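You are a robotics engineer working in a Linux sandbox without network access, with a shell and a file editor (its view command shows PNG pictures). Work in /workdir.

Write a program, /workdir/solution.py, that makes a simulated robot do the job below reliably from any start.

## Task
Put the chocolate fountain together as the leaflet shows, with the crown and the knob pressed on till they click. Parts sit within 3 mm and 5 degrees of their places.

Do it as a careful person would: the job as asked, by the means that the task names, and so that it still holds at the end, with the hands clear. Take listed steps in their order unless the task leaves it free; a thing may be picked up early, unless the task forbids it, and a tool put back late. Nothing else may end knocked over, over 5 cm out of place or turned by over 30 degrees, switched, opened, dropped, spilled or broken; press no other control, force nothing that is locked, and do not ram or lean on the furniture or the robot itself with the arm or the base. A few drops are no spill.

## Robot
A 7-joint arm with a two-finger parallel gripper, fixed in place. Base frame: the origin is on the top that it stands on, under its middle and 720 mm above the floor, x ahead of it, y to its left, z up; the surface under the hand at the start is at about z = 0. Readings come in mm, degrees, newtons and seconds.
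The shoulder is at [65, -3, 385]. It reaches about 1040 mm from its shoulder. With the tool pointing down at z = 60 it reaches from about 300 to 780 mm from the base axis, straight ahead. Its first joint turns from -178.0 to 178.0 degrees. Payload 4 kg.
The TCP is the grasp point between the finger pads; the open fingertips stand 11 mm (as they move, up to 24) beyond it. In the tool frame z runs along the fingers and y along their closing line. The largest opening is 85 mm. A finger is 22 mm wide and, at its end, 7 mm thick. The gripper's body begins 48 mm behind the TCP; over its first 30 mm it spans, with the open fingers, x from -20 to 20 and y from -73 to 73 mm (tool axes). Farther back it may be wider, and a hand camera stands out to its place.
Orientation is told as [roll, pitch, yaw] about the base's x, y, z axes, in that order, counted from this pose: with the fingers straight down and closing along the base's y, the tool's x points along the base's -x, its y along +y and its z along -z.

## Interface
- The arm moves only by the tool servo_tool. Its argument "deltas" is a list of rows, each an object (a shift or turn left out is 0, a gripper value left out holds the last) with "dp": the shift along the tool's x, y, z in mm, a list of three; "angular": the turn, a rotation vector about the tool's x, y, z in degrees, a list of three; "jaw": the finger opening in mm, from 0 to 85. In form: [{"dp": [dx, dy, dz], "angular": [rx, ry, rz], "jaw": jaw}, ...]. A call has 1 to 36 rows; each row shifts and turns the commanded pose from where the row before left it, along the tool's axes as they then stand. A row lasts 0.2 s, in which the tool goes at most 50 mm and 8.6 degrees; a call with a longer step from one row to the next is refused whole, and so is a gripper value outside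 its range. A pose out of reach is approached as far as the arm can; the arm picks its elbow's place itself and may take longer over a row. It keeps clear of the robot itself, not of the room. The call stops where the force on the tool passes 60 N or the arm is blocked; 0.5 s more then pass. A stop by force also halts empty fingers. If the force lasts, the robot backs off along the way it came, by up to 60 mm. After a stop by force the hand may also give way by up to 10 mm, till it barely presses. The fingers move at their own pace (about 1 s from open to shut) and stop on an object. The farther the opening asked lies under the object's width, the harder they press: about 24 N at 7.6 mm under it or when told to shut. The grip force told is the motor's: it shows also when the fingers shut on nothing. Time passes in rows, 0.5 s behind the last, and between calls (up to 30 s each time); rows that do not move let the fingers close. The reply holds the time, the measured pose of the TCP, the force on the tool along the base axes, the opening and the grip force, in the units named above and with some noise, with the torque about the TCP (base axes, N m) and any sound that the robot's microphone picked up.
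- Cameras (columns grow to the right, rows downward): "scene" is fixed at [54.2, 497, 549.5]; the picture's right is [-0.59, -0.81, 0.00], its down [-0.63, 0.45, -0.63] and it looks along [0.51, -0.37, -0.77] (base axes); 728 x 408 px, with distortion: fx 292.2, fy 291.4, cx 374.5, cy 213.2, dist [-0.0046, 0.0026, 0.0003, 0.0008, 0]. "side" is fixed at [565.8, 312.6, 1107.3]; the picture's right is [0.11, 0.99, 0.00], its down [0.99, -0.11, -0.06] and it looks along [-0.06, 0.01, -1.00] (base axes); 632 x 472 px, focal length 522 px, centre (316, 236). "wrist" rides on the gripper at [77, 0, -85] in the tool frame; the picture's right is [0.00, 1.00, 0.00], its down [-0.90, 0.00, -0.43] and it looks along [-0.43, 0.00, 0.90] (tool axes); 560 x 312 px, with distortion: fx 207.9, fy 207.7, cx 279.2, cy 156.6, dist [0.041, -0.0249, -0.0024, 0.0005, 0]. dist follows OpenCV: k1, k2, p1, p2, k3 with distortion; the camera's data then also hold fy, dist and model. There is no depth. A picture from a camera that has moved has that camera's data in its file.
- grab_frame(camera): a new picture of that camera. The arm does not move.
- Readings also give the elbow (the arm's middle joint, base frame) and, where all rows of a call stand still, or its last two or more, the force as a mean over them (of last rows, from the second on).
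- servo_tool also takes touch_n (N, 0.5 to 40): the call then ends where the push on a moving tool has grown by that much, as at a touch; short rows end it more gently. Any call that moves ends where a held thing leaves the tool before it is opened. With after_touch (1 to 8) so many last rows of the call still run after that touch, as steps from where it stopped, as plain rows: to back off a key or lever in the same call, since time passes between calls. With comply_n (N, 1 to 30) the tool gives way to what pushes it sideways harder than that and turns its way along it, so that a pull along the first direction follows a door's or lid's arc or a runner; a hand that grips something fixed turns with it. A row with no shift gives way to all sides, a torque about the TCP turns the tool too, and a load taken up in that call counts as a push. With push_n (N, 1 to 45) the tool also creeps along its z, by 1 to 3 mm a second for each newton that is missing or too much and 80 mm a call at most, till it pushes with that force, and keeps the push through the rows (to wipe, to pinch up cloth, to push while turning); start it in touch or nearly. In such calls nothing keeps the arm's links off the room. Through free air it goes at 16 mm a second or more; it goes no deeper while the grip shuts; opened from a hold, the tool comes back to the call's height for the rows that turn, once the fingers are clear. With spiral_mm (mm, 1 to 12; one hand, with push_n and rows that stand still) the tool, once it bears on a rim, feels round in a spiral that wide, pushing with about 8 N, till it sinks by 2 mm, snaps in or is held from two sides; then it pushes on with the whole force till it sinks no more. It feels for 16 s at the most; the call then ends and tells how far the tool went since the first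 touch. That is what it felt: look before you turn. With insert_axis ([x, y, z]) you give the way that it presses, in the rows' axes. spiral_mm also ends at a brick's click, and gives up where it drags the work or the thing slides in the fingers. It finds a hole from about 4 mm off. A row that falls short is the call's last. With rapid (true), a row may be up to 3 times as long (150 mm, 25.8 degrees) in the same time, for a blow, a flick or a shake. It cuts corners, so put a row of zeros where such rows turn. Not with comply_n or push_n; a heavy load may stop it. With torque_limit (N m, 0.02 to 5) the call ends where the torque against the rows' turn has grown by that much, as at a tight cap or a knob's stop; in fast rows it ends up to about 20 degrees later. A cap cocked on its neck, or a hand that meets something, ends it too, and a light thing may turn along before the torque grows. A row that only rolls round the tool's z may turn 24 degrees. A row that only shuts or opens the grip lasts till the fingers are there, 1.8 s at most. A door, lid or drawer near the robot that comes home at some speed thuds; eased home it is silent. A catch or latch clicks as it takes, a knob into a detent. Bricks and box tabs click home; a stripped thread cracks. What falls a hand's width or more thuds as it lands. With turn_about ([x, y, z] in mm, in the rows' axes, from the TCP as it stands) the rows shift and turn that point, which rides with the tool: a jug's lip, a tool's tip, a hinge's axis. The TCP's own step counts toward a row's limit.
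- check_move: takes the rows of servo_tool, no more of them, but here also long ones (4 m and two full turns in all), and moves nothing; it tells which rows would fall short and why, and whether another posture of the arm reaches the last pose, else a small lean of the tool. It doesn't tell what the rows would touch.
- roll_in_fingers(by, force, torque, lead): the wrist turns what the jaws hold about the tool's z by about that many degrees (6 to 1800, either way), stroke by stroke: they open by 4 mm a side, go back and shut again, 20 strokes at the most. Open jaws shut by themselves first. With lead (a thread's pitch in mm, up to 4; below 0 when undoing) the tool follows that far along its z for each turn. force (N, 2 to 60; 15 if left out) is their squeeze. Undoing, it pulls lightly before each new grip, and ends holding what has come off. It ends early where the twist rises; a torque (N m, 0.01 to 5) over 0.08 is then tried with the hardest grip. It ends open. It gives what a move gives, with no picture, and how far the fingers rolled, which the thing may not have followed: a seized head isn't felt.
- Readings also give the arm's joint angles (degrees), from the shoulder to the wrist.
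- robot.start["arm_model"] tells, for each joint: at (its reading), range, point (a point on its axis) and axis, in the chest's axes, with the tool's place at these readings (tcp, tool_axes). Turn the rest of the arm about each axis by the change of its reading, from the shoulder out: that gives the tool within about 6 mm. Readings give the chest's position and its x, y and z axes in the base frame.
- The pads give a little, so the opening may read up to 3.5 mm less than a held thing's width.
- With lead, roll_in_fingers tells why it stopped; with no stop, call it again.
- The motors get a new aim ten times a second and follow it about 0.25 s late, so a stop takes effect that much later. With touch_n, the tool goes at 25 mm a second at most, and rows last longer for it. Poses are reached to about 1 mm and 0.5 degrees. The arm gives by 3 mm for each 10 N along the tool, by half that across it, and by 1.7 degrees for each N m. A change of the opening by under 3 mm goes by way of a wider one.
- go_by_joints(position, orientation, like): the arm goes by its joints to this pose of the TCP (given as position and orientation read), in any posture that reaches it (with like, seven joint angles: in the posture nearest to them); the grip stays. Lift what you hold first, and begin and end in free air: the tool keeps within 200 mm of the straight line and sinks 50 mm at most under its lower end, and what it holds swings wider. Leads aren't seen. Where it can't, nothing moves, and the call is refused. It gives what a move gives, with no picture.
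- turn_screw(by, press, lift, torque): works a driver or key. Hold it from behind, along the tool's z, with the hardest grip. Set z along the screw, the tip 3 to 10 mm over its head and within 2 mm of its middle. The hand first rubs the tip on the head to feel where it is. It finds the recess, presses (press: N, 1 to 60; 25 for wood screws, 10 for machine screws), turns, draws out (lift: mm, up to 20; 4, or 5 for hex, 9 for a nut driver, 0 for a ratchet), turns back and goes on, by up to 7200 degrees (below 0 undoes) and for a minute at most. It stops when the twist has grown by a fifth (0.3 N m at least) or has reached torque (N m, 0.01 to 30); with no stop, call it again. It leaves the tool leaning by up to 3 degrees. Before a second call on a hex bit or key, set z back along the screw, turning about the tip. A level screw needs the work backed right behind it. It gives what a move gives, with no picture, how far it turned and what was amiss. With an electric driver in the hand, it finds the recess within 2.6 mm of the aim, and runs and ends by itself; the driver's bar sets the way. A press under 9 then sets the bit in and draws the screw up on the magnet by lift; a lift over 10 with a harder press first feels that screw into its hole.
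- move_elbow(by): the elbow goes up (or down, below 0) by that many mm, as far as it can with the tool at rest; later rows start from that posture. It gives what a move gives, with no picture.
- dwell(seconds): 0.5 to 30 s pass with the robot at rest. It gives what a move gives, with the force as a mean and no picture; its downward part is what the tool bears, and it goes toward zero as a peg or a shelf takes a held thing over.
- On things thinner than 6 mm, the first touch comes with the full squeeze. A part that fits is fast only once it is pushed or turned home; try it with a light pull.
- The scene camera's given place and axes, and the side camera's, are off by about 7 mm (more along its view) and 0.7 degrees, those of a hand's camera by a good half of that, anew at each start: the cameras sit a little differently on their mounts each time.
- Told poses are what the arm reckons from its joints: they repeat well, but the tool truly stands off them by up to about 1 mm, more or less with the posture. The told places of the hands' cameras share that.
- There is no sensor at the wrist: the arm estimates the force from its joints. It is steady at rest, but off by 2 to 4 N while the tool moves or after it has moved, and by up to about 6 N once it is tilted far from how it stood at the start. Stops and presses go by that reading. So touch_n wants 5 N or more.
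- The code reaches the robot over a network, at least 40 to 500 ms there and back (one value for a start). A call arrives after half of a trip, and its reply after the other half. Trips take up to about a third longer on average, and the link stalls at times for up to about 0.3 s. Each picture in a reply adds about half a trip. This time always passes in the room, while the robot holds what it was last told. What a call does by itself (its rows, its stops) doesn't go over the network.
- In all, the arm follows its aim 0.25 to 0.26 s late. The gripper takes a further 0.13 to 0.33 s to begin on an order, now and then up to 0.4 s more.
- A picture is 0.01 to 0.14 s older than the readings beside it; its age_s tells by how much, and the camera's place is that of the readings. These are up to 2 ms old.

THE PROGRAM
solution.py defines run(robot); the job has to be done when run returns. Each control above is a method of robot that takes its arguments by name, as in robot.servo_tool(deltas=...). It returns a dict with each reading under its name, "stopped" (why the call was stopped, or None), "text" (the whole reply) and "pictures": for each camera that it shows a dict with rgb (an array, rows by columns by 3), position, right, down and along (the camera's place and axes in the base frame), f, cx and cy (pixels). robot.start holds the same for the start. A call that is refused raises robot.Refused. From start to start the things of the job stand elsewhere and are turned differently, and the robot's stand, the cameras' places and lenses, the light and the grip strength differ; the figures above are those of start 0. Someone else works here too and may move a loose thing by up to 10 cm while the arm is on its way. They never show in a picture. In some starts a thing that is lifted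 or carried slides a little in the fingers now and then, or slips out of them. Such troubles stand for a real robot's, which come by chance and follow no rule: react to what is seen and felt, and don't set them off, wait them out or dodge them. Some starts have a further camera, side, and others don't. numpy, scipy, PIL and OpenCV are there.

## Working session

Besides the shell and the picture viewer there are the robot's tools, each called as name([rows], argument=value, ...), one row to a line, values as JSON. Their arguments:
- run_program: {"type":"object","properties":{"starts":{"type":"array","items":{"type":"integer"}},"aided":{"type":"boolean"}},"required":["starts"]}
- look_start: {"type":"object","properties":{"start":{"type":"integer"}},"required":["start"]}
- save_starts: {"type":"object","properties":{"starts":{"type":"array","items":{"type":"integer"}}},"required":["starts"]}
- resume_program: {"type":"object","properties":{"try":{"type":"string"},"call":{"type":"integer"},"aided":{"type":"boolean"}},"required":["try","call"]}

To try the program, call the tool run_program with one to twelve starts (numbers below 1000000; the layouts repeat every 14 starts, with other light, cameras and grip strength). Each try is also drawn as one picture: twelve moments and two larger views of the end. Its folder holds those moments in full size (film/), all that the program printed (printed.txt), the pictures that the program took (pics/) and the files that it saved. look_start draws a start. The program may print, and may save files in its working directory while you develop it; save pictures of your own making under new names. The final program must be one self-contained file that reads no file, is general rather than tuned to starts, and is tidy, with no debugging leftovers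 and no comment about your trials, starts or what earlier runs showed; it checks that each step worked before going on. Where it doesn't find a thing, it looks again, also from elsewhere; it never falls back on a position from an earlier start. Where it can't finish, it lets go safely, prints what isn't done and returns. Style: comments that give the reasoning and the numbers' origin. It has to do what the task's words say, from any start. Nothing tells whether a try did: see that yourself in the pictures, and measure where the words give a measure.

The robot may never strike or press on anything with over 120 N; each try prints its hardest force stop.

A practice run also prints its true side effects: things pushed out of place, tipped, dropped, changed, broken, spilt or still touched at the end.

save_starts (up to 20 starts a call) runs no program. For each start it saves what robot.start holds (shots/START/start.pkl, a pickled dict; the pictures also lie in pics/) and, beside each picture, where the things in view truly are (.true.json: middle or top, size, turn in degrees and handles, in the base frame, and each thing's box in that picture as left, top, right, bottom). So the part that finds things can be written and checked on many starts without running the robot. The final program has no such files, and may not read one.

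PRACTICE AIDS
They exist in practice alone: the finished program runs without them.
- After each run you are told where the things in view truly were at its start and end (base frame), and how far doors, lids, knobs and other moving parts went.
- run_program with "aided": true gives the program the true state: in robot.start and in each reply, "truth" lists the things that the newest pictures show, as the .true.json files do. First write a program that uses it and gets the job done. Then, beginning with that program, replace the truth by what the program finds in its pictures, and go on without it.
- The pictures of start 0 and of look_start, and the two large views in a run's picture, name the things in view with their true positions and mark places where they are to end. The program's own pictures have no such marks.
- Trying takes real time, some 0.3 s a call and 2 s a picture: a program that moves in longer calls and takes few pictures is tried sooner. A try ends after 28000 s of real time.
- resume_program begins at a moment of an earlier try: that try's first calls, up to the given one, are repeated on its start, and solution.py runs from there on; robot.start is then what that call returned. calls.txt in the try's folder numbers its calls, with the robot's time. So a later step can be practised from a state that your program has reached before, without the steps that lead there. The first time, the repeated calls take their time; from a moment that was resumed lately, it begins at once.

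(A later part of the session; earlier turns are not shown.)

View /workdir/v/a.png

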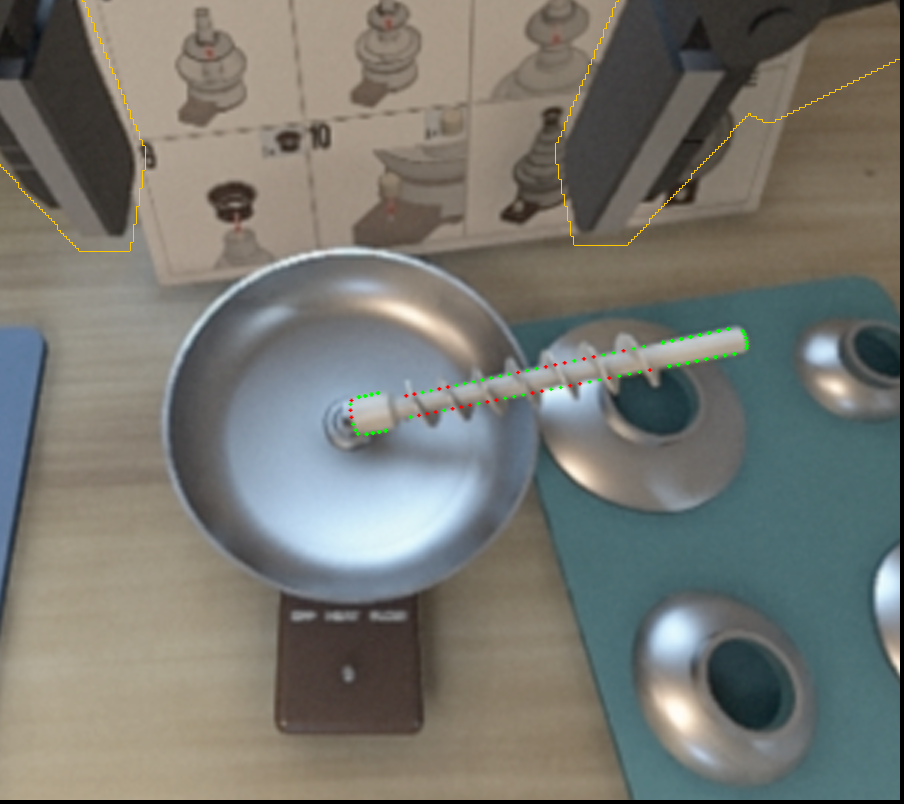

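```bash
cd /workdir; ls; ls src dev; wc -l src/*; cat dev/build.sh; cat dev/sub.py
```

```text
dev
pics
runs
shots
solution.py
src
start0
v
dev:
E.pkl
E2.pkl
a1.py
a2.py
a3.py
bench.py
bench_show.py
build.sh
cock.py
cock2.py
drop.py
dv.py
e1.py
fake.py
fallen.py
final.py
fv.py
geo.py
held.py
lib.py
lib2.py
lying.py
mix.sh
mont.py
p6_old.py
p7_old.py
pos.pkl
pp.py
q.py
slides.py
slip.py
src_023
src_before_tidy
sub.py
t1.py
t10.py
t11.py
t12.py
t13.py
t2.py
t20.py
t21.py
t22.py
t23.py
t24.py
t25.py
t26.py
t3.py
t4.py
t5.py
t6.py
t7.py
t8.py
t9.py
tail.py
yaw.py

src:
p0_head.py
p1_geom.py
p2_hand.py
p2z_shapes.py
p3_vision.py
p4_fit.py
p5_arm.py
p6_scene.py
p7_job.py
   13 src/p0_head.py
   76 src/p1_geom.py
   41 src/p2_hand.py
  164 src/p2z_shapes.py
  108 src/p3_vision.py
  195 src/p4_fit.py
   72 src/p5_arm.py
  270 src/p6_scene.py
  611 src/p7_job.py
 1550 total
cd /workdir; cat $(ls src/p*.py | LC_ALL=C sort) > dev/final.py; if [ "$1" = final ]; then cp dev/final.py solution.py; else cat dev/final.py dev/tail.py > solution.py; fi; python3 -m pyflakes dev/final.py 2>/dev/null; python3 -c "import ast;ast.parse(open('solution.py').read())"; wc -l dev/final.py
def sub(p, *pairs):
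    s=open(p).read()
    for a,b in pairs:
        assert a in s, a
        s=s.replace(a,b)
    open(p,'w').write(s)
def between(p, a, b, new):
    s=open(p).read(); i=s.index(a); j=s.index(b,i); open(p,'w').write(s[:i]+new+s[j:])
```

```bash
cd /workdir; cat src/p0_head.py src/p1_geom.py src/p2_hand.py src/p2z_shapes.py
```

```text
"""Put the chocolate fountain together in the leaflet's order: basin, auger, tower, four tiers, crown, knob.

Only the wrist camera is used, since the fits have about a millimetre of play and the fixed cameras are 7 mm off.
All parts are round, so each is found by laying its outline over the edges in the pictures.

1. Survey the table from above, and learn from the parts how the camera sits on the hand.
2. For each part: look again just before taking it, carry it to the fountain, measure it in the fingers against
   the part that it goes on, and lower it till the force rises.
3. Check it: by the height at which it came to rest, by a picture after letting go, and for crown and knob by
   the click. After a mishap, find the fountain and the part anew and try again.

Lengths are in mm, angles in degrees, forces in N; places are in the base frame unless said otherwise.
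"""
from dataclasses import dataclass

import cv2
import numpy as np
from scipy.spatial.transform import Rotation

# ---------------------------------------------------------------------- geometry

UP = np.array([0.0, 0.0, 1.0])


class Pose:
    """A place p and the axes R (as columns) of a frame."""

    def __init__(self, p, R=np.eye(3)):
        self.p, self.R = np.array(p, float), np.array(R, float)

    def __call__(self, points):
        return np.asarray(points, float) @ self.R.T + self.p

    def __mul__(self, other):
        return Pose(self(other.p), self.R @ other.R)

    def inverse(self):
        return Pose(-self.p @ self.R, self.R.T)

    def shifted(self, by):
        return Pose(self.p + by, self.R)

    def turned(self, by, about=None):
        """Turned by a rotation vector (outer axes) about a point, or about its own place."""
        about = self.p if about is None else about
        return Pose(about + turn(by) @ (self.p - about), turn(by) @ self.R)

    @property
    def axis(self):
        return self.R[:, 2]


def turn(vector):
    return Rotation.from_rotvec(np.array(vector, float), degrees=True).as_matrix()


def turn_from(a, b):
    """The turn (rotation vector) that brings the axes a onto b."""
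    return Rotation.from_matrix(b @ a.T).as_rotvec(degrees=True)


def turn_between(a, b):
    """The shortest turn (rotation vector) that brings the unit vector a onto b."""
    normal = np.cross(a, b)
    return normal * angle_between(a, b) / max(np.linalg.norm(normal), 1e-9)


def angle_between(a, b):
    return np.degrees(np.arctan2(np.linalg.norm(np.cross(a, b)), a @ b))


def tilt_of(pose):
    return angle_between(pose.axis, UP)


def heading(azimuth):
    return np.array([np.cos(np.radians(azimuth)), np.sin(np.radians(azimuth)), 0.0])


def azimuth_of(vector):
    return np.degrees(np.arctan2(vector[1], vector[0]))


def wrap(angle, period=360):
    return (angle + period / 2) % period - period / 2


def flat_distance(a, b):
    return np.linalg.norm((np.asarray(a) - b)[..., :2], axis=-1)


# ---------------------------------------------------------------------- the hand's build

def hand(azimuth, lean=0):
    """Tool axes with the camera's side toward the azimuth; a lean swings the fingers out under the camera."""
    return turn(UP * azimuth) @ turn([0, -lean, 0]) @ np.diag([1.0, -1.0, -1.0])


def fingertip(width):
    """How far the fingertips stand beyond the TCP: they swing on 57 mm links, from 11 (open) to 24."""
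    return 24 - 57 + np.sqrt(57 ** 2 - (width / 2 - 6) ** 2)


def finger_blocks(width):
    """Corners (tool frame) of blocks that enclose the fingers and the palm, as they show in the wrist camera."""
    y, z = width / 2, fingertip(width)
    outlines = [(11, [(y, z), (y + 7.5, z), (y + 14, z - 38), (y, z - 38)]),
                (19.5, [(y + 1, z - 42), (y + 10, z - 37), (y + 20, z - 48), (22, -80), (6, -74)]),
                (13, [(y + 2, z - 38), (y + 14, z - 38), (y + 32, z - 48), (70, -85), (20, -85)]),
                (30, [(0, -63), (30, -63), (30, -90), (0, -90)])]
    return [np.array([(a * half, side * y, z) for y, z in outline for a in (-1, 1)])
            for half, outline in outlines for side in (-1, 1)]


def box_points(x, y, z):
    """A box filled with points at most 14 mm apart, which is less than the room that is kept round them."""
    steps = [np.linspace(a, b, int((b - a) / 14) + 2) for a, b in (x, y, z)]
    return np.stack(np.meshgrid(*steps), -1).reshape(-1, 3)


# From the robot's description and its arm model.
SHOULDER = np.array([62.0, 0.0, 385.0])
WRIST = 310.0  # from the TCP back to the wrist joint
CAMERA = Pose([77, 0, -85], np.array([[0, 1, 0], [-0.903, 0, -0.43], [-0.43, 0, 0.903]]).T)
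# What lies behind the fingers (tool frame), measured in pictures of the hand.
HAND_BODY = np.concatenate([box_points((-20, 20), (-73, 73), (-95, -35)),      # knuckles
                            box_points((-45, 45), (-45, 45), (-330, -78)),     # body and wrist
                            box_points((38, 98), (-30, 30), (-125, -84)),      # camera
                            box_points((38, 85), (-50, 50), (-180, -125)),     # the box behind the camera
                            box_points((-62, -38), (-30, 30), (-135, -85))])   # the box opposite


# ---------------------------------------------------------------------- the parts' shapes

class Shape:
    """A part that is round about its z axis, with the origin in the middle of its underside.

    section: (radius, height) corners of its cut, which hides what lies behind it.
    rings: (radius, height) of the circles that show as edges.
    sides: pairs of such corners; the cone between them shows as a silhouette.
    """

    def __init__(self, section, rings, sides=()):
        self.section = np.array(section, float)
        self.section[:, 1] += 1e-3 * np.arange(len(section))  # so that no face is exactly flat
        self.rings, self.sides = rings, sides
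        self.radius, self.height = np.max(section, axis=0)
        self.middle = UP * self.height / 2
        cut = [np.linspace(a, b, int(np.hypot(*(b - a)) / 14) + 2) for a, b in zip(self.section, self.section[1:])]
        self.skin = np.array([r * heading(a) + z * UP for r, z in np.concatenate(cut) for a in range(0, 360, 30)])

    def tilts(self, angle):
        """That much tilt about x and y as a doubt; less for tall parts, whose ends it would move far."""
        return np.array([angle, angle, 0]) / np.sqrt(max(self.height / 40, 1))

    def distance(self, points):
        """About how far the nearest of these points (own frame) is from the part, with its hollows filled."""
        r, z = self.section.T
        beyond = np.maximum(np.hypot(points[:, :1], points[:, 1:2]) - r, points[:, 2:] - z)
        return np.maximum(beyond, -points[:, 2:]).min()

    def hides(self, points, eye):
        """Which points (own frame) lie behind the part: each ray to the eye is cut with each cone."""
        ray = eye - points
        ray /= np.linalg.norm(ray, axis=1, keepdims=True)
        (r0, z0), (r1, z1) = self.section[:-1].T, self.section[1:].T
        slope = (r1 - r0) / (z1 - z0)
        at, grow = r0 + slope * (points[:, 2:] - z0), slope * ray[:, 2:]
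        a = np.sum(ray[:, :2] ** 2, 1)[:, None] - grow ** 2
        b = np.sum(ray[:, :2] * points[:, :2], 1)[:, None] - at * grow
        c = np.sum(points[:, :2] ** 2, 1)[:, None] - at ** 2
        hidden = np.zeros(len(points), bool)
        with np.errstate(all='ignore'):
            for sign in (-1, 1):
                t = (-b + sign * np.sqrt(b * b - a * c)) / a
                along = (points[:, 2:] + t * ray[:, 2:] - z0) / (z1 - z0)
                hidden |= np.any((t > 1.5) & (along >= 0) & (along <= 1), axis=1)  # not by the face it lies on
        return hidden

    def edges(self, eye):
        """Points on the edges as seen from the eye (own frame), their directions, and which edge each is on."""
        spacing = np.linalg.norm(eye - self.middle) / 70  # about 3 pixels
        points, tangents = [], []
        for r, z in self.rings:
            a = np.linspace(0, 2 * np.pi, int(np.clip(2 * np.pi * r / spacing, 16, 90)), endpoint=False)
            points.append(np.c_[r * np.cos(a), r * np.sin(a), z + 0 * a])
            tangents.append(np.c_[-np.sin(a), np.cos(a), 0 * a])
        for (r0, z0), (r1, z1) in self.sides:
            # The rays graze the cone where its radius, continued to the eye's height, is the eye's foot.
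            graze = (r0 + (r1 - r0) * (eye[2] - z0) / (z1 - z0)) / max(np.hypot(eye[0], eye[1]), 1e-6)
            line = np.zeros((0, 6))
            for sign in (-1, 1) if abs(graze) < 0.95 else ():
                out = heading(azimuth_of(eye) + sign * np.degrees(np.arccos(graze)))
                a, b = r0 * out + z0 * UP, r1 * out + z1 * UP
                seen = np.linalg.norm(np.cross(b - a, eye - a)) / np.linalg.norm(eye - a)
                s = np.linspace(0, 1, int(seen / spacing) + 3)[1:-1, None]
                line = np.r_[line, np.c_[a + s * (b - a), 0 * s + (b - a) / np.linalg.norm(b - a)]]
            points.append(line[:, :3])
            tangents.append(line[:, 3:])
        label = np.repeat(np.arange(len(points)), [len(p) for p in points])
        return np.concatenate(points), np.concatenate(tangents), label


class Base(Shape):
    """The motor housing, and the console that stands out from it along its x. The console's edges are labelled -1."""

    FRONT, SIDE, TOP, ROUND = 137.3, 35.5, 29.7, 8.0  # the console's faces, and the radius of its edges

    def distance(self, points):
        x, y, z = points.T
        return min(super().distance(points), np.max([-x, x - self.FRONT, abs(y) - self.SIDE, z - self.TOP], 0).min())

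    def edges(self, eye):
        points, tangents, label = super().edges(eye)
        x, y = self.FRONT - self.ROUND, self.SIDE - self.ROUND
        for z, up in ((self.TOP - self.ROUND, UP), (self.ROUND, -UP)):
            for a, b, out in (((78, y, z), (x, y, z), heading(90)), ((78, -y, z), (x, -y, z), heading(-90)),
                              ((x, -y, z), (x, y, z), heading(0))):
                a, b = np.array(a), np.array(b)
                normal = np.cross(b - a, eye - a)
                normal *= np.sign(normal @ out) / np.linalg.norm(normal)
                if normal @ up > 0:  # the rays graze this edge's rounding
                    s = np.linspace(0.05, 0.95, 20)[:, None]
                    points = np.r_[points, a + s * (b - a) + self.ROUND * normal]
                    tangents = np.r_[tangents, 0 * s + (b - a) / np.linalg.norm(b - a)]
                    label = np.r_[label, np.full(len(s), -1)]
        return points, tangents, label


class Changing(Shape):
    """A shape that shows as another one to an eye between two angles from its axis."""

    def __init__(self, *outline, angles, other):
        super().__init__(*outline)
        self.angles, self.other = angles, other

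    def as_seen_from(self, eye):
        low, high = self.angles
        return self.other if low < angle_between(eye - self.middle, UP) <= high else super()

    def hides(self, points, eye):
        return self.as_seen_from(eye).hides(points, eye)

    def edges(self, eye):
        return self.as_seen_from(eye).edges(eye)


TABLE = -0.7  # the table's top, as the arm reckons heights
BOARD = 8.0   # the top of the drying boards


def tier(rim, collar):
    """A dome of that outer radius under a collar of that outer radius. From below it is a bowl."""
    bore = collar - 3.45
    outside = [(rim, 0), (rim - 1.5, 3), (0.4 * collar + 0.6 * rim, 11), (collar, 16), (collar, 25), (bore, 25)]
    bowl = Shape([*outside, (bore, 13.5)], [(rim, 0), (rim - 2.1, 0), (collar - 0.3, 13.5), (bore + 0.3, 13.5)])
    return Changing([(bore, 0), *outside, (bore, 16)], [(rim, -0.3), (rim - 0.9, 3.4), (collar, 25), (bore, 25)],
                    angles=(100, 180), other=bowl)


# Seen from an end, the auger's thin flights merge into a cylinder; from the side, this core shows between them.
# Only the bare rod and the socket tell where it lies lengthwise, so their sides are counted three times.
AUGER_CORE = Shape([(0, 0), (9, 0), (9, 17), (5, 17), (5, 165.5), (0, 165.5)], [(4.3, 165.6), (8.8, 0)],
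                   [((5.1, 22), (5.1, 134))] + 3 * [((5.1, 134), (5.1, 165)), ((9.1, 0), (9.1, 16))])

# The parts of the kit: overall sizes as they are, details measured in close pictures.
SHAPES = {
    'base': Base([(74, 0), (74, 6), (71, 8), (67, 53), (66, 59), (7.7, 59), (7.7, 70), (4, 71), (4, 85), (0, 85)],
                 [(66.05, 59), (67.1, 53.6)]),
    'basin': Shape([(8, 0), (62, 0), (76, 12), (86.5, 35.8), (83.2, 35.8), (74, 14), (60, 4), (13, 4), (13, 11),
                    (8, 11), (8, 0)],
                   [(86.5, 35.8), (83.1, 35.9), (7.8, 11.4)]),
    'auger': Changing([(0, 0), (8.5, 0), (8.5, 16), (11, 18), (11, 128), (5, 130), (5, 165.5), (0, 165.5)],
                      [(4.3, 165.6), (8.8, 0)],
                      [((5.1, 136), (5.1, 165)), ((12, 20), (12, 126)), ((9, 0), (9, 14))],
                      angles=(50, 130), other=AUGER_CORE),
    'tower': Shape([(13.5, 0), (27, 0), (27, 49), (24.5, 51), (24.5, 77), (22, 79), (22, 105), (19.5, 107),
                    (19.5, 133), (17, 135), (16.55, 164.8), (13.45, 164.8), (13.5, 0)],
                   [(16.55, 164.8), (13.45, 164.8), (19.3, 133.5), (21.85, 105.5), (24.4, 77.5), (27.1, 48.8),
                    (27, -0.3)],
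                   [((16.9, 135), (16.9, 165)), ((19.4, 107), (19.4, 133)), ((21.9, 79), (21.9, 105)),
                    ((24.4, 51), (24.4, 77)), ((26.9, 0), (26.9, 49))]),
    'largest tier': tier(62, 27.9),
    'large tier': tier(53, 25.4),
    'small tier': tier(44, 22.9),
    'smallest tier': tier(35, 20.4),
    'crown': Shape([(17.5, 0), (20, 0), (20, 12), (26.8, 23.8), (24.3, 24), (15.8, 13), (13.5, 13), (13.5, 8),
                    (17.5, 8), (17.5, 0)],
                   [(26.8, 23.7), (24.25, 24.1), (15.8, 13.1), (13.45, 13), (20.25, 0)],
                   [((20.1, 0), (20.1, 12))]),
    'knob': Shape([(0, 0), (12.8, 0), (12.8, 12), (11.3, 19.3), (0, 19.3)],
                  [(11.3, 19.3), (12.7, 0)],
                  [((12.8, 0), (12.8, 12))]),
}
```

```bash
cd /workdir; cat src/p3_vision.py src/p4_fit.py src/p5_arm.py
```

```text
# ---------------------------------------------------------------------- finding shapes in pictures

class Picture:
    """One picture of the wrist camera; `mount` is that camera's error on the hand (3 shifts, 3 turns)."""

    def __init__(self, data, tool, width, mount):
        self.tool, self.width = tool, width
        u, _, vt = np.linalg.svd(np.array([data['right'], data['down'], data['along']], float).T)
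        self.told = Pose(data['position'], u @ vt)
        self.focal = np.array([data['f'], data.get('fy', data['f'])])
        self.centre = np.array([data['cx'], data['cy']])
        self.dist = np.array(data.get('dist', np.zeros(5)), float)
        rgb = cv2.GaussianBlur(data['rgb'].astype(np.float32), (0, 0), 0.6)
        self.rgb = rgb / np.median(rgb)  # so that bright and dim rooms look alike
        # Steel fades into the boards in brightness but not in colour, so colour counts threefold for edges.
        grey = self.rgb.mean(2, keepdims=True)
        self.tone = grey + 3 * (self.rgb - grey)
        # Each pixel's edge, as a vector at twice the edge's angle (so that its sign doesn't count).
        gx, gy = (cv2.Sobel(self.tone, -1, *order) / 8 for order in ((1, 0), (0, 1)))
        power = np.sum(gx * gx + gy * gy, 2) + (0.05 * (self.rgb.mean(2) + 0.3)) ** 2  # 5 % a pixel is mere grain
        ridges = np.dstack([np.sum(gx * gx - gy * gy, 2), np.sum(2 * gx * gy, 2)]) / power[..., None]
        self.ridges = cv2.GaussianBlur(ridges, (0, 0), 0.7)
        self.set_mount(mount)

    def set_mount(self, mount):
        """Correct the camera's place, and mark the pixels that are free of the fingers."""
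        self.camera = self.told * Pose(mount[:3], turn(mount[3:]))
        self.free = np.zeros(self.rgb.shape[:2], np.uint8)
        self.free[4:-4, 4:-4] = 1
        for block in finger_blocks(self.width):
            hull = cv2.convexHull(self.project(self.tool(block), distort=False).astype(np.int32))
            cv2.fillConvexPoly(self.free, hull, 0)
        self.free = cv2.erode(self.free, np.ones((4, 4), np.uint8))

    def project(self, points, camera=None, distort=True):
        q = (camera or self.camera).inverse()(points)
        xy = q[..., :2] / np.maximum(q[..., 2:], 1.0)
        if distort:
            k1, k2, p1, p2, k3 = self.dist
            x, y = xy[..., 0], xy[..., 1]
            r2 = np.minimum(x * x + y * y, 2.6)  # the lens model holds only out to the picture's corners
            gain = 1 + r2 * (k1 + r2 * (k2 + r2 * k3))
            near = r2 < 2.6
            xy = np.stack([x * gain + near * (2 * p1 * x * y + p2 * (r2 + 2 * x * x)),
                           y * gain + near * (2 * p2 * x * y + p1 * (r2 + 2 * y * y))], -1)
        return np.clip(xy * self.focal + self.centre, -3000, 3000)

    @staticmethod
    def sample(layer, uv, mode=cv2.INTER_LINEAR):
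        uv = np.asarray(uv, np.float32)
        rows = uv.reshape(len(uv), -1, 2)
        return cv2.remap(layer, rows, None, mode).reshape(uv.shape[:-1] + layer.shape[2:])

    def shows(self, uv):
        return self.sample(self.free, uv, cv2.INTER_NEAREST) > 0


class Trace:
    """A part's visible edge points in one picture, and the picture's edges within `reach` pixels of each."""

    STEP = 0.5  # pixels

    def __init__(self, shape, pose, picture, reach, others=()):
        self.picture = picture
        points, tangents, label = shape.edges(pose.inverse()(picture.camera.p))
        uv = picture.project(pose(points))
        along = picture.project(pose(points + 0.1 * tangents)) - uv
        seen = ~shape.hides(points, pose.inverse()(picture.camera.p))
        whole = max(seen.sum(), 1)
        seen &= picture.shows(uv)
        for body, at in others:
            seen &= ~body.hides(at.inverse()(pose(points)), at.inverse()(picture.camera.p))
        self.share = seen.sum() / whole
        along = along[seen] / np.maximum(np.linalg.norm(along[seen], axis=1, keepdims=True), 1e-9)
        self.points, self.label, self.uv = points[seen], label[seen], uv[seen]
        self.normal = along[:, ::-1] * [1, -1]
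        self.offsets = np.arange(-np.ceil(reach) - 2, np.ceil(reach) + 2.1, self.STEP)
        self.strength = np.zeros((len(self.uv), len(self.offsets)))
        if len(self.uv):
            grid = (self.uv[:, None, None] + self.offsets[:, None, None] * self.normal[:, None, None]
                    + np.array([-1.5, 0, 1.5])[:, None] * along[:, None, None])
            tone = picture.sample(picture.tone, grid, cv2.INTER_CUBIC)
            across = np.linalg.norm(np.gradient(tone.mean(2), self.STEP, axis=1), axis=2)
            lengthwise = np.linalg.norm(tone[:, :, 2] - tone[:, :, 0], axis=2) / 3
            self.strength = across * picture.shows(grid[:, :, 1])
            grain = 0.035 * (tone.mean((2, 3)) + 0.3)
            # An edge counts as far as it stands out from the grain and runs the right way.
            self.merit = self.strength ** 2 / (self.strength ** 2 + (3 * lengthwise) ** 2 + grain ** 2)
            self.peak = np.zeros_like(self.strength, bool)
            s = self.strength
            self.peak[:, 1:-1] = (s[:, 1:-1] > s[:, :-2]) & (s[:, 1:-1] >= s[:, 2:]) & (s[:, :-2] * s[:, 2:] > 0)
        else:
            self.merit, self.peak = self.strength, self.strength > 0

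    def shift(self, pose, camera=None):
        """How far (pixels) each point lies along its normal when the part has this pose."""
        return np.sum((self.picture.project(pose(self.points), camera) - self.uv) * self.normal, 1)

    def match(self, shift, spread):
        """For each point the best edge near its shifted place: the edge's offset and its merit."""
        score = self.peak * self.merit * np.exp(-0.5 * ((self.offsets - shift[:, None]) / spread) ** 2)
        rows, k = np.arange(len(score)), np.clip(score.argmax(1), 1, len(self.offsets) - 2)
        # A parabola through the peak and its neighbours places the edge between the samples.
        a, b, c = (self.strength[rows, k + d] for d in (-1, 0, 1))
        fine = np.clip(0.5 * (c - a) / np.maximum(2 * b - a - c, 1e-9), -0.5, 0.5)
        return self.offsets[k] + fine * self.STEP, self.merit[rows, k] * (score[rows, k] > 0.003)


def freedom(shift, tilt=(0, 0, 0), axes=np.eye(3)):
    """The ways a pose may be off, as rows of shift and turn, each one standard deviation."""
    rows = np.diag([*shift, *tilt]).astype(float) @ np.kron(np.eye(2), axes.T)
    return rows[np.any(rows != 0, axis=1)]


EDGE_NOISE = 0.8  # pixels; more than a single edge scatters, because neighbouring points err alike


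class Fit:
    """The pose near a guess at which a shape's edges lie on the edges of the pictures.

    ways: how far off the guess may be (see freedom). others: shapes and poses of what may hide the part.
    Of the result, quality is the share of the visible outline that lies on an edge, count the number of its
    points, and share how much of the outline the best picture shows.
    """

    def __init__(self, shape, guess, pictures, ways, others=(), pivot=None):
        pivot = guess.p if pivot is None else pivot

        def place(q):
            return guess.turned(q @ ways[:, 3:], pivot).shifted(q @ ways[:, :3])

        def trace(q, reach):
            """The traces at these parameters, and how many pixels each parameter moves each of their points."""
            traces = [Trace(shape, place(q), picture, reach, others) for picture in pictures]
            traces = [t for t in traces if len(t.uv) >= 5]
            nudged = [place(q + d) for d in np.eye(len(q)) * 0.02]
            return traces, [np.stack([t.shift(pose) for pose in nudged], 1) / 0.02 for t in traces]

        q = np.zeros(len(ways))
        self.pose, self.quality, self.count, self.share, self.traces = guess, 0.0, 0, 0.0, []
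        traces, slopes = trace(q, 0)
        if not traces:
            return
        # Reflections make false edges, so the pose is first sought among random tries, in narrowing rounds.
        spread = max(np.percentile(np.linalg.norm(s, axis=1), 80) for s in slopes)
        tries = np.random.default_rng(0).normal(size=(min(60 * 3 ** (len(q) - 1), 2000), len(q)))
        tries[0], scale = 0, 1.0
        while scale * spread > 0.6:  # pixels
            traces, slopes = trace(q, min(2.5 * scale * spread + 1, 30))
            score = -np.sum((q + scale * tries) ** 2, 1)
            for t, slope in zip(traces, slopes):
                width = max(0.2 * scale * spread, 0.7)
                blur = np.exp(-0.5 * ((t.offsets - t.offsets[:, None]) / width) ** 2)
                merit = np.max((t.merit * t.peak)[:, :, None] * blur, axis=1)
                k = np.rint((scale * tries @ slope.T - t.offsets[0]) / t.STEP).astype(int)
                score += merit[np.arange(len(merit)), np.clip(k, 0, len(t.offsets) - 1)].sum(1)
            q, scale = q + scale * tries[score.argmax()], scale * 0.45
        # Then by least squares on the nearest edges, with less and less weight for those that stay off.
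        for tolerance in (1.2, 0.8, 0.6, 0.5):
            traces, slopes = trace(q, 2)
            normal, pull = np.eye(len(q)), -q
            for t, slope in zip(traces, slopes):
                offset, merit = t.match(np.zeros(len(slope)), 1.5 * tolerance)
                weight = merit / (1 + (offset / tolerance) ** 2) ** 2 / EDGE_NOISE ** 2
                normal, pull = normal + slope.T * weight @ slope, pull + slope.T @ (weight * offset)
            q = q + np.linalg.solve(normal, pull)
        self.pose = place(q)
        self.traces, _ = trace(q, 2)
        if self.traces:
            offset, merit = np.concatenate([t.match(np.zeros(len(t.uv)), 0.8) for t in self.traces], 1)
            self.quality, self.count = np.mean(merit * np.exp(-0.5 * (offset / 0.7) ** 2)), len(merit)
            self.share = max(t.share for t in self.traces)

    def weakest(self):
        """The quality among the edges that run one way, for the worst way. A table's edge fits one way only."""
        ways = np.array([heading(a)[:2] for a in range(0, 180, 30)]).T
        hits, weights = 0, 1
        for t in self.traces:
            offset, merit = t.match(np.zeros(len(t.uv)), 0.8)
            weight = (t.normal @ ways) ** 8
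            hits, weights = hits + (merit * np.exp(-0.5 * (offset / 0.7) ** 2)) @ weight, weights + weight.sum(0)
        return np.min(hits / weights)


def scan(shape, rest, pictures, low, high, slack=0):
    """Likely poses, best first, of a shape that lies like `rest` anywhere in the rectangle from low to high.

    Every 2 mm the outline is laid over each picture's edges. It is worked out afresh only for each 40 mm tile.
    slack: by how many such steps the pictures may disagree.
    """
    tiles = np.ceil((np.array(high) - low) / 40).astype(int).clip(1)
    within = np.stack(np.meshgrid(*[np.arange(-19, 20, 2)] * 2, indexing='ij'), -1)
    total, weight = np.zeros(tiles * 20), np.zeros(tiles * 20)
    for picture in pictures:
        score, share = np.zeros(total.shape, np.float32), np.zeros(total.shape, np.float32)
        for i, j in np.ndindex(*tiles):
            pose = rest.shifted([low[0] + 40 * i + 20, low[1] + 40 * j + 20, 0])
            ray = pose(shape.middle) - picture.camera.p
            if np.linalg.norm(ray) > 520 or angle_between(ray, picture.camera.axis) > 55:  # too small, or out of view
                continue
            eye = pose.inverse()(picture.camera.p)
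            points, tangents, label = shape.edges(eye)
            keep = np.flatnonzero((label >= 0) & ~shape.hides(points, eye))
            keep = keep[::len(keep) // 70 + 1]
            points = pose(points[keep])
            uv = picture.project(points)
            du, dv = (picture.project(points + 0.1 * tangents[keep] @ pose.R.T) - uv).T
            wanted = np.c_[dv * dv - du * du, -2 * du * dv] / np.maximum(du * du + dv * dv, 1e-12)[:, None]
            slope = np.stack([picture.project(points + d) - picture.project(points - d) for d in np.eye(3)[:2]]) / 2
            uv = uv + np.tensordot(within, slope, 1)
            seen = picture.shows(uv)
            tile = np.s_[20 * i:20 * i + 20, 20 * j:20 * j + 20]
            score[tile] = np.mean(np.sum(picture.sample(picture.ridges, uv) * wanted, -1) * seen, -1)
            share[tile] = seen.mean(-1)
        total += cv2.dilate(score, np.ones((slack + 1, slack + 1), np.uint8))
        weight += share
    score = cv2.GaussianBlur(total / (weight + 0.4), (0, 0), 0.3 * slack + 0.3)
    peaks = np.argwhere((score == cv2.dilate(score, np.ones((9, 9), np.uint8))) & (score > 0.05))
    peaks = peaks[np.argsort(-score[tuple(peaks.T)])]
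    return [(score[i, j], rest.shifted([low[0] + 2 * i + 1, low[1] + 2 * j + 1, 0])) for i, j in peaks]


def calibrate(sightings, pictures, mount):
    """The camera's error on the hand, such that each part stands at one place in all pictures of it.

    sightings: for each part its shape and its pose; they are given back with the poses corrected.
    """
    traces = []
    for k, (shape, pose) in enumerate(sightings):
        for picture in pictures:
            fit = Fit(shape, pose, [picture], freedom((4, 4, 3)))
            if fit.quality > 0.42 and fit.share > 0.6:  # only clear views: a false one would bend the result
                traces.append((k, fit.traces[0]))
    poses = [pose for _, pose in sightings]
    matches = [t.match(np.zeros(len(t.uv)), 0.8) for _, t in traces]
    size = 6 + 2 * len(poses)
    # The robot's description has the camera off by some 4 mm (more along its view) and 0.4 degrees.
    prior = np.r_[1 / np.array([4, 4, 5, 0.4, 0.4, 0.4]) ** 2, np.full(size - 6, 1e-3)]
    for tolerance in (8, 4, 2, 1, 0.7, 0.7):  # pixels
        normal, pull = np.diag(prior), -prior * np.r_[mount, np.zeros(size - 6)]
        for (k, t), (offset, merit) in zip(traces, matches):
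            camera = t.picture.told * Pose(mount[:3], turn(mount[3:]))
            shift = t.shift(poses[k], camera)
            slope = np.zeros((len(shift), size))
            for i, d in enumerate(np.eye(6) * 0.01):
                slope[:, i] = (t.shift(poses[k], camera * Pose(d[:3], turn(d[3:]))) - shift) / 0.01
            for i, d in enumerate(np.eye(3)[:2] * 0.01):
                slope[:, 6 + 2 * k + i] = (t.shift(poses[k].shifted(d), camera) - shift) / 0.01
            weight = merit / (1 + ((offset - shift) / tolerance) ** 2) ** 2 / EDGE_NOISE ** 2
            normal, pull = normal + slope.T * weight @ slope, pull + slope.T @ (weight * (offset - shift))
        step = np.linalg.solve(normal, pull)
        mount = mount + step[:6]
        poses = [pose.shifted([*d, 0]) for pose, d in zip(poses, step[6:].reshape(-1, 2))]
    return mount, [(shape, pose) for (shape, _), pose in zip(sightings, poses)]


def brightness(shape, pose, picture):
    """How much whiter a part is than what lies round it: the ratio in their darkest colour."""
    eye = pose.inverse()(picture.camera.p)
    across = np.cross(UP, eye) / max(np.hypot(eye[0], eye[1]), 1e-6)
    middle = np.linspace(0.3, 1, 12)[:, None] * shape.height * UP
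    levels = []
    for offsets in (np.array([-2, 0, 2]), np.array([-1, 1]) * (shape.radius + 6)):
        uv = picture.project(pose(middle[:, None] + offsets[:, None] * across)).reshape(-1, 2)
        levels.append(picture.sample(picture.rgb, uv)[picture.shows(uv)].min(1))
    return np.percentile(levels[0], 25) / np.median(levels[1]) if min(map(len, levels)) > 3 else 0.0


def darkness(shape, pose, picture):
    """How light a part is in its brightest colour, as a share of the picture's usual level."""
    uv = picture.project(pose(shape.skin[~shape.hides(shape.skin, pose.inverse()(picture.camera.p))]))
    levels = picture.sample(picture.rgb, uv)[picture.shows(uv)].max(1)
    return np.median(levels) if len(levels) > 3 else 1.0


def board_turn(pictures, near):
    """The direction of the blue board's sides (-45 to 45), from its outline seen from above."""
    x, y = np.meshgrid(*[np.arange(-300, 300, 2.0)] * 2, indexing='ij')
    grid = near + np.stack([x, y, 0 * x], -1)
    votes = np.zeros(grid.shape[:2])
    for picture in pictures:
        uv = picture.project(grid)
        red, green, blue = picture.sample(picture.rgb, uv).transpose(2, 0, 1)
        votes += picture.shows(uv) * np.where((blue > 1.4 * red) & (blue > 1.15 * green), 1, -1)
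    mask = cv2.morphologyEx((votes > 0).astype(np.uint8), cv2.MORPH_OPEN, np.ones((5, 5), np.uint8))
    outlines, _ = cv2.findContours(mask, cv2.RETR_EXTERNAL, cv2.CHAIN_APPROX_NONE)
    if not outlines:
        return 0.0  # the auger's turn is then found by feel
    return wrap(-cv2.minAreaRect(max(outlines, key=cv2.contourArea))[2], 90)


def best_views(shape, pose, pictures):
    """The one or two pictures that show a part at that pose largest and most completely."""
    worth = [Trace(shape, pose, p, 0).share ** 2 / np.linalg.norm(pose.p - p.camera.p) for p in pictures]
    return [pictures[k] for k in np.argsort(worth)[::-1][:2] if worth[k] > 0.6 * max(worth) > 0]


def console_edges(base, pictures):
    """How much edge the pictures show along the outline of the console, for this pose of the base."""
    traces = [Trace(SHAPES['base'], base, picture, 4) for picture in pictures]
    return sum(np.sum((t.merit * t.peak)[t.label < 0].max(1, initial=0)) for t in traces)


# ---------------------------------------------------------------------- the arm

class Trouble(Exception):
    """A step did not work out; the message says how."""


class Arm:
    """Moves, grip and pictures. Each move is reckoned from the measured pose, so errors don't add up."""

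    def __init__(self, robot):
        self.robot = robot
        self.mount = np.zeros(6)  # the camera's error on the hand: 3 shifts, 3 turns
        self.heard = ''           # the sounds since this was last cleared
        self.read(robot.start)
        self.axes = self.tool.R  # the commanded axes, in which the rows are given

    def read(self, reply):
        turned = Rotation.from_euler('xyz', reply['orientation'], degrees=True).as_matrix()
        self.tool = Pose(reply['position'], turned @ hand(180))
        self.width, self.stopped = reply['width'], reply.get('stopped')
        self.heard += str(reply.get('heard') or '')

    def rows(self, shift, spin, pace):
        """Rows for a straight move, eased in and out, and the commanded axes after them."""
        full = max(np.linalg.norm(shift) / pace, np.linalg.norm(spin) / 8.0, 0.01)  # a row turns 8.6 degrees at most
        shares = np.r_[0.4, np.ones(int(np.ceil(full - 0.8))), 0.4] if full > 1 else np.ones(1)
        rows, axes = [], self.axes
        for share in shares / shares.sum():
            rows.append({'dp': (share * shift @ axes).tolist(), 'angular': (share * spin @ axes).tolist()})
            axes = turn(share * spin) @ axes
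        return rows, axes

    def step(self, shift, spin=np.zeros(3), pace=40, jaw=None, touch=None):
        """Move by a shift and a turn (base axes), at `pace` mm a row. Tells whether it got to the end."""
        rows, axes = self.rows(np.array(shift, float), spin, pace)
        if jaw is not None:
            rows[0]['jaw'] = jaw
        for first in range(0, len(rows), 36):  # the most that a call takes
            self.read(self.robot.servo_tool(deltas=rows[first:first + 36], **({'touch_n': touch} if touch else {})))
            if self.stopped:
                break
        self.axes = axes
        if np.linalg.norm(turn_from(axes, self.tool.R)) > 2.5:  # more than the arm gives: the turn was cut short
            self.axes = self.tool.R
        return not self.stopped

    def go(self, goal, **options):
        return self.step(goal.p - self.tool.p, turn_from(self.tool.R, goal.R), **options)

    def reaches(self, poses):
        """Whether the arm can go through these poses in straight lines."""
        rows, last = [], self.tool
        for pose in poses:
            spin = turn_from(last.R, pose.R) @ last.R
            rows.append({'dp': last.inverse()(pose.p).tolist(), 'angular': spin.tolist()})
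            last = pose
        return 'would fall short' not in self.robot.check_move(deltas=rows)

    def swing_to(self, goal):
        """Go there by the joints, into the posture with the elbow up and the wrist untwisted."""
        angles = Rotation.from_matrix(goal.R @ hand(180).T).as_euler('xyz', degrees=True)
        like = [azimuth_of(goal.p - SHOULDER), 25, 0, 100, 0, 45, 0]
        self.read(self.robot.go_by_joints(position=goal.p.tolist(), orientation=angles.tolist(), like=like))
        self.axes = self.tool.R if self.stopped else goal.R

    def grip(self, opening):
        self.read(self.robot.servo_tool(deltas=[{'jaw': opening}]))

    def look(self):
        return Picture(self.robot.grab_frame(camera='wrist')['pictures']['wrist'], self.tool, self.width, self.mount)
```

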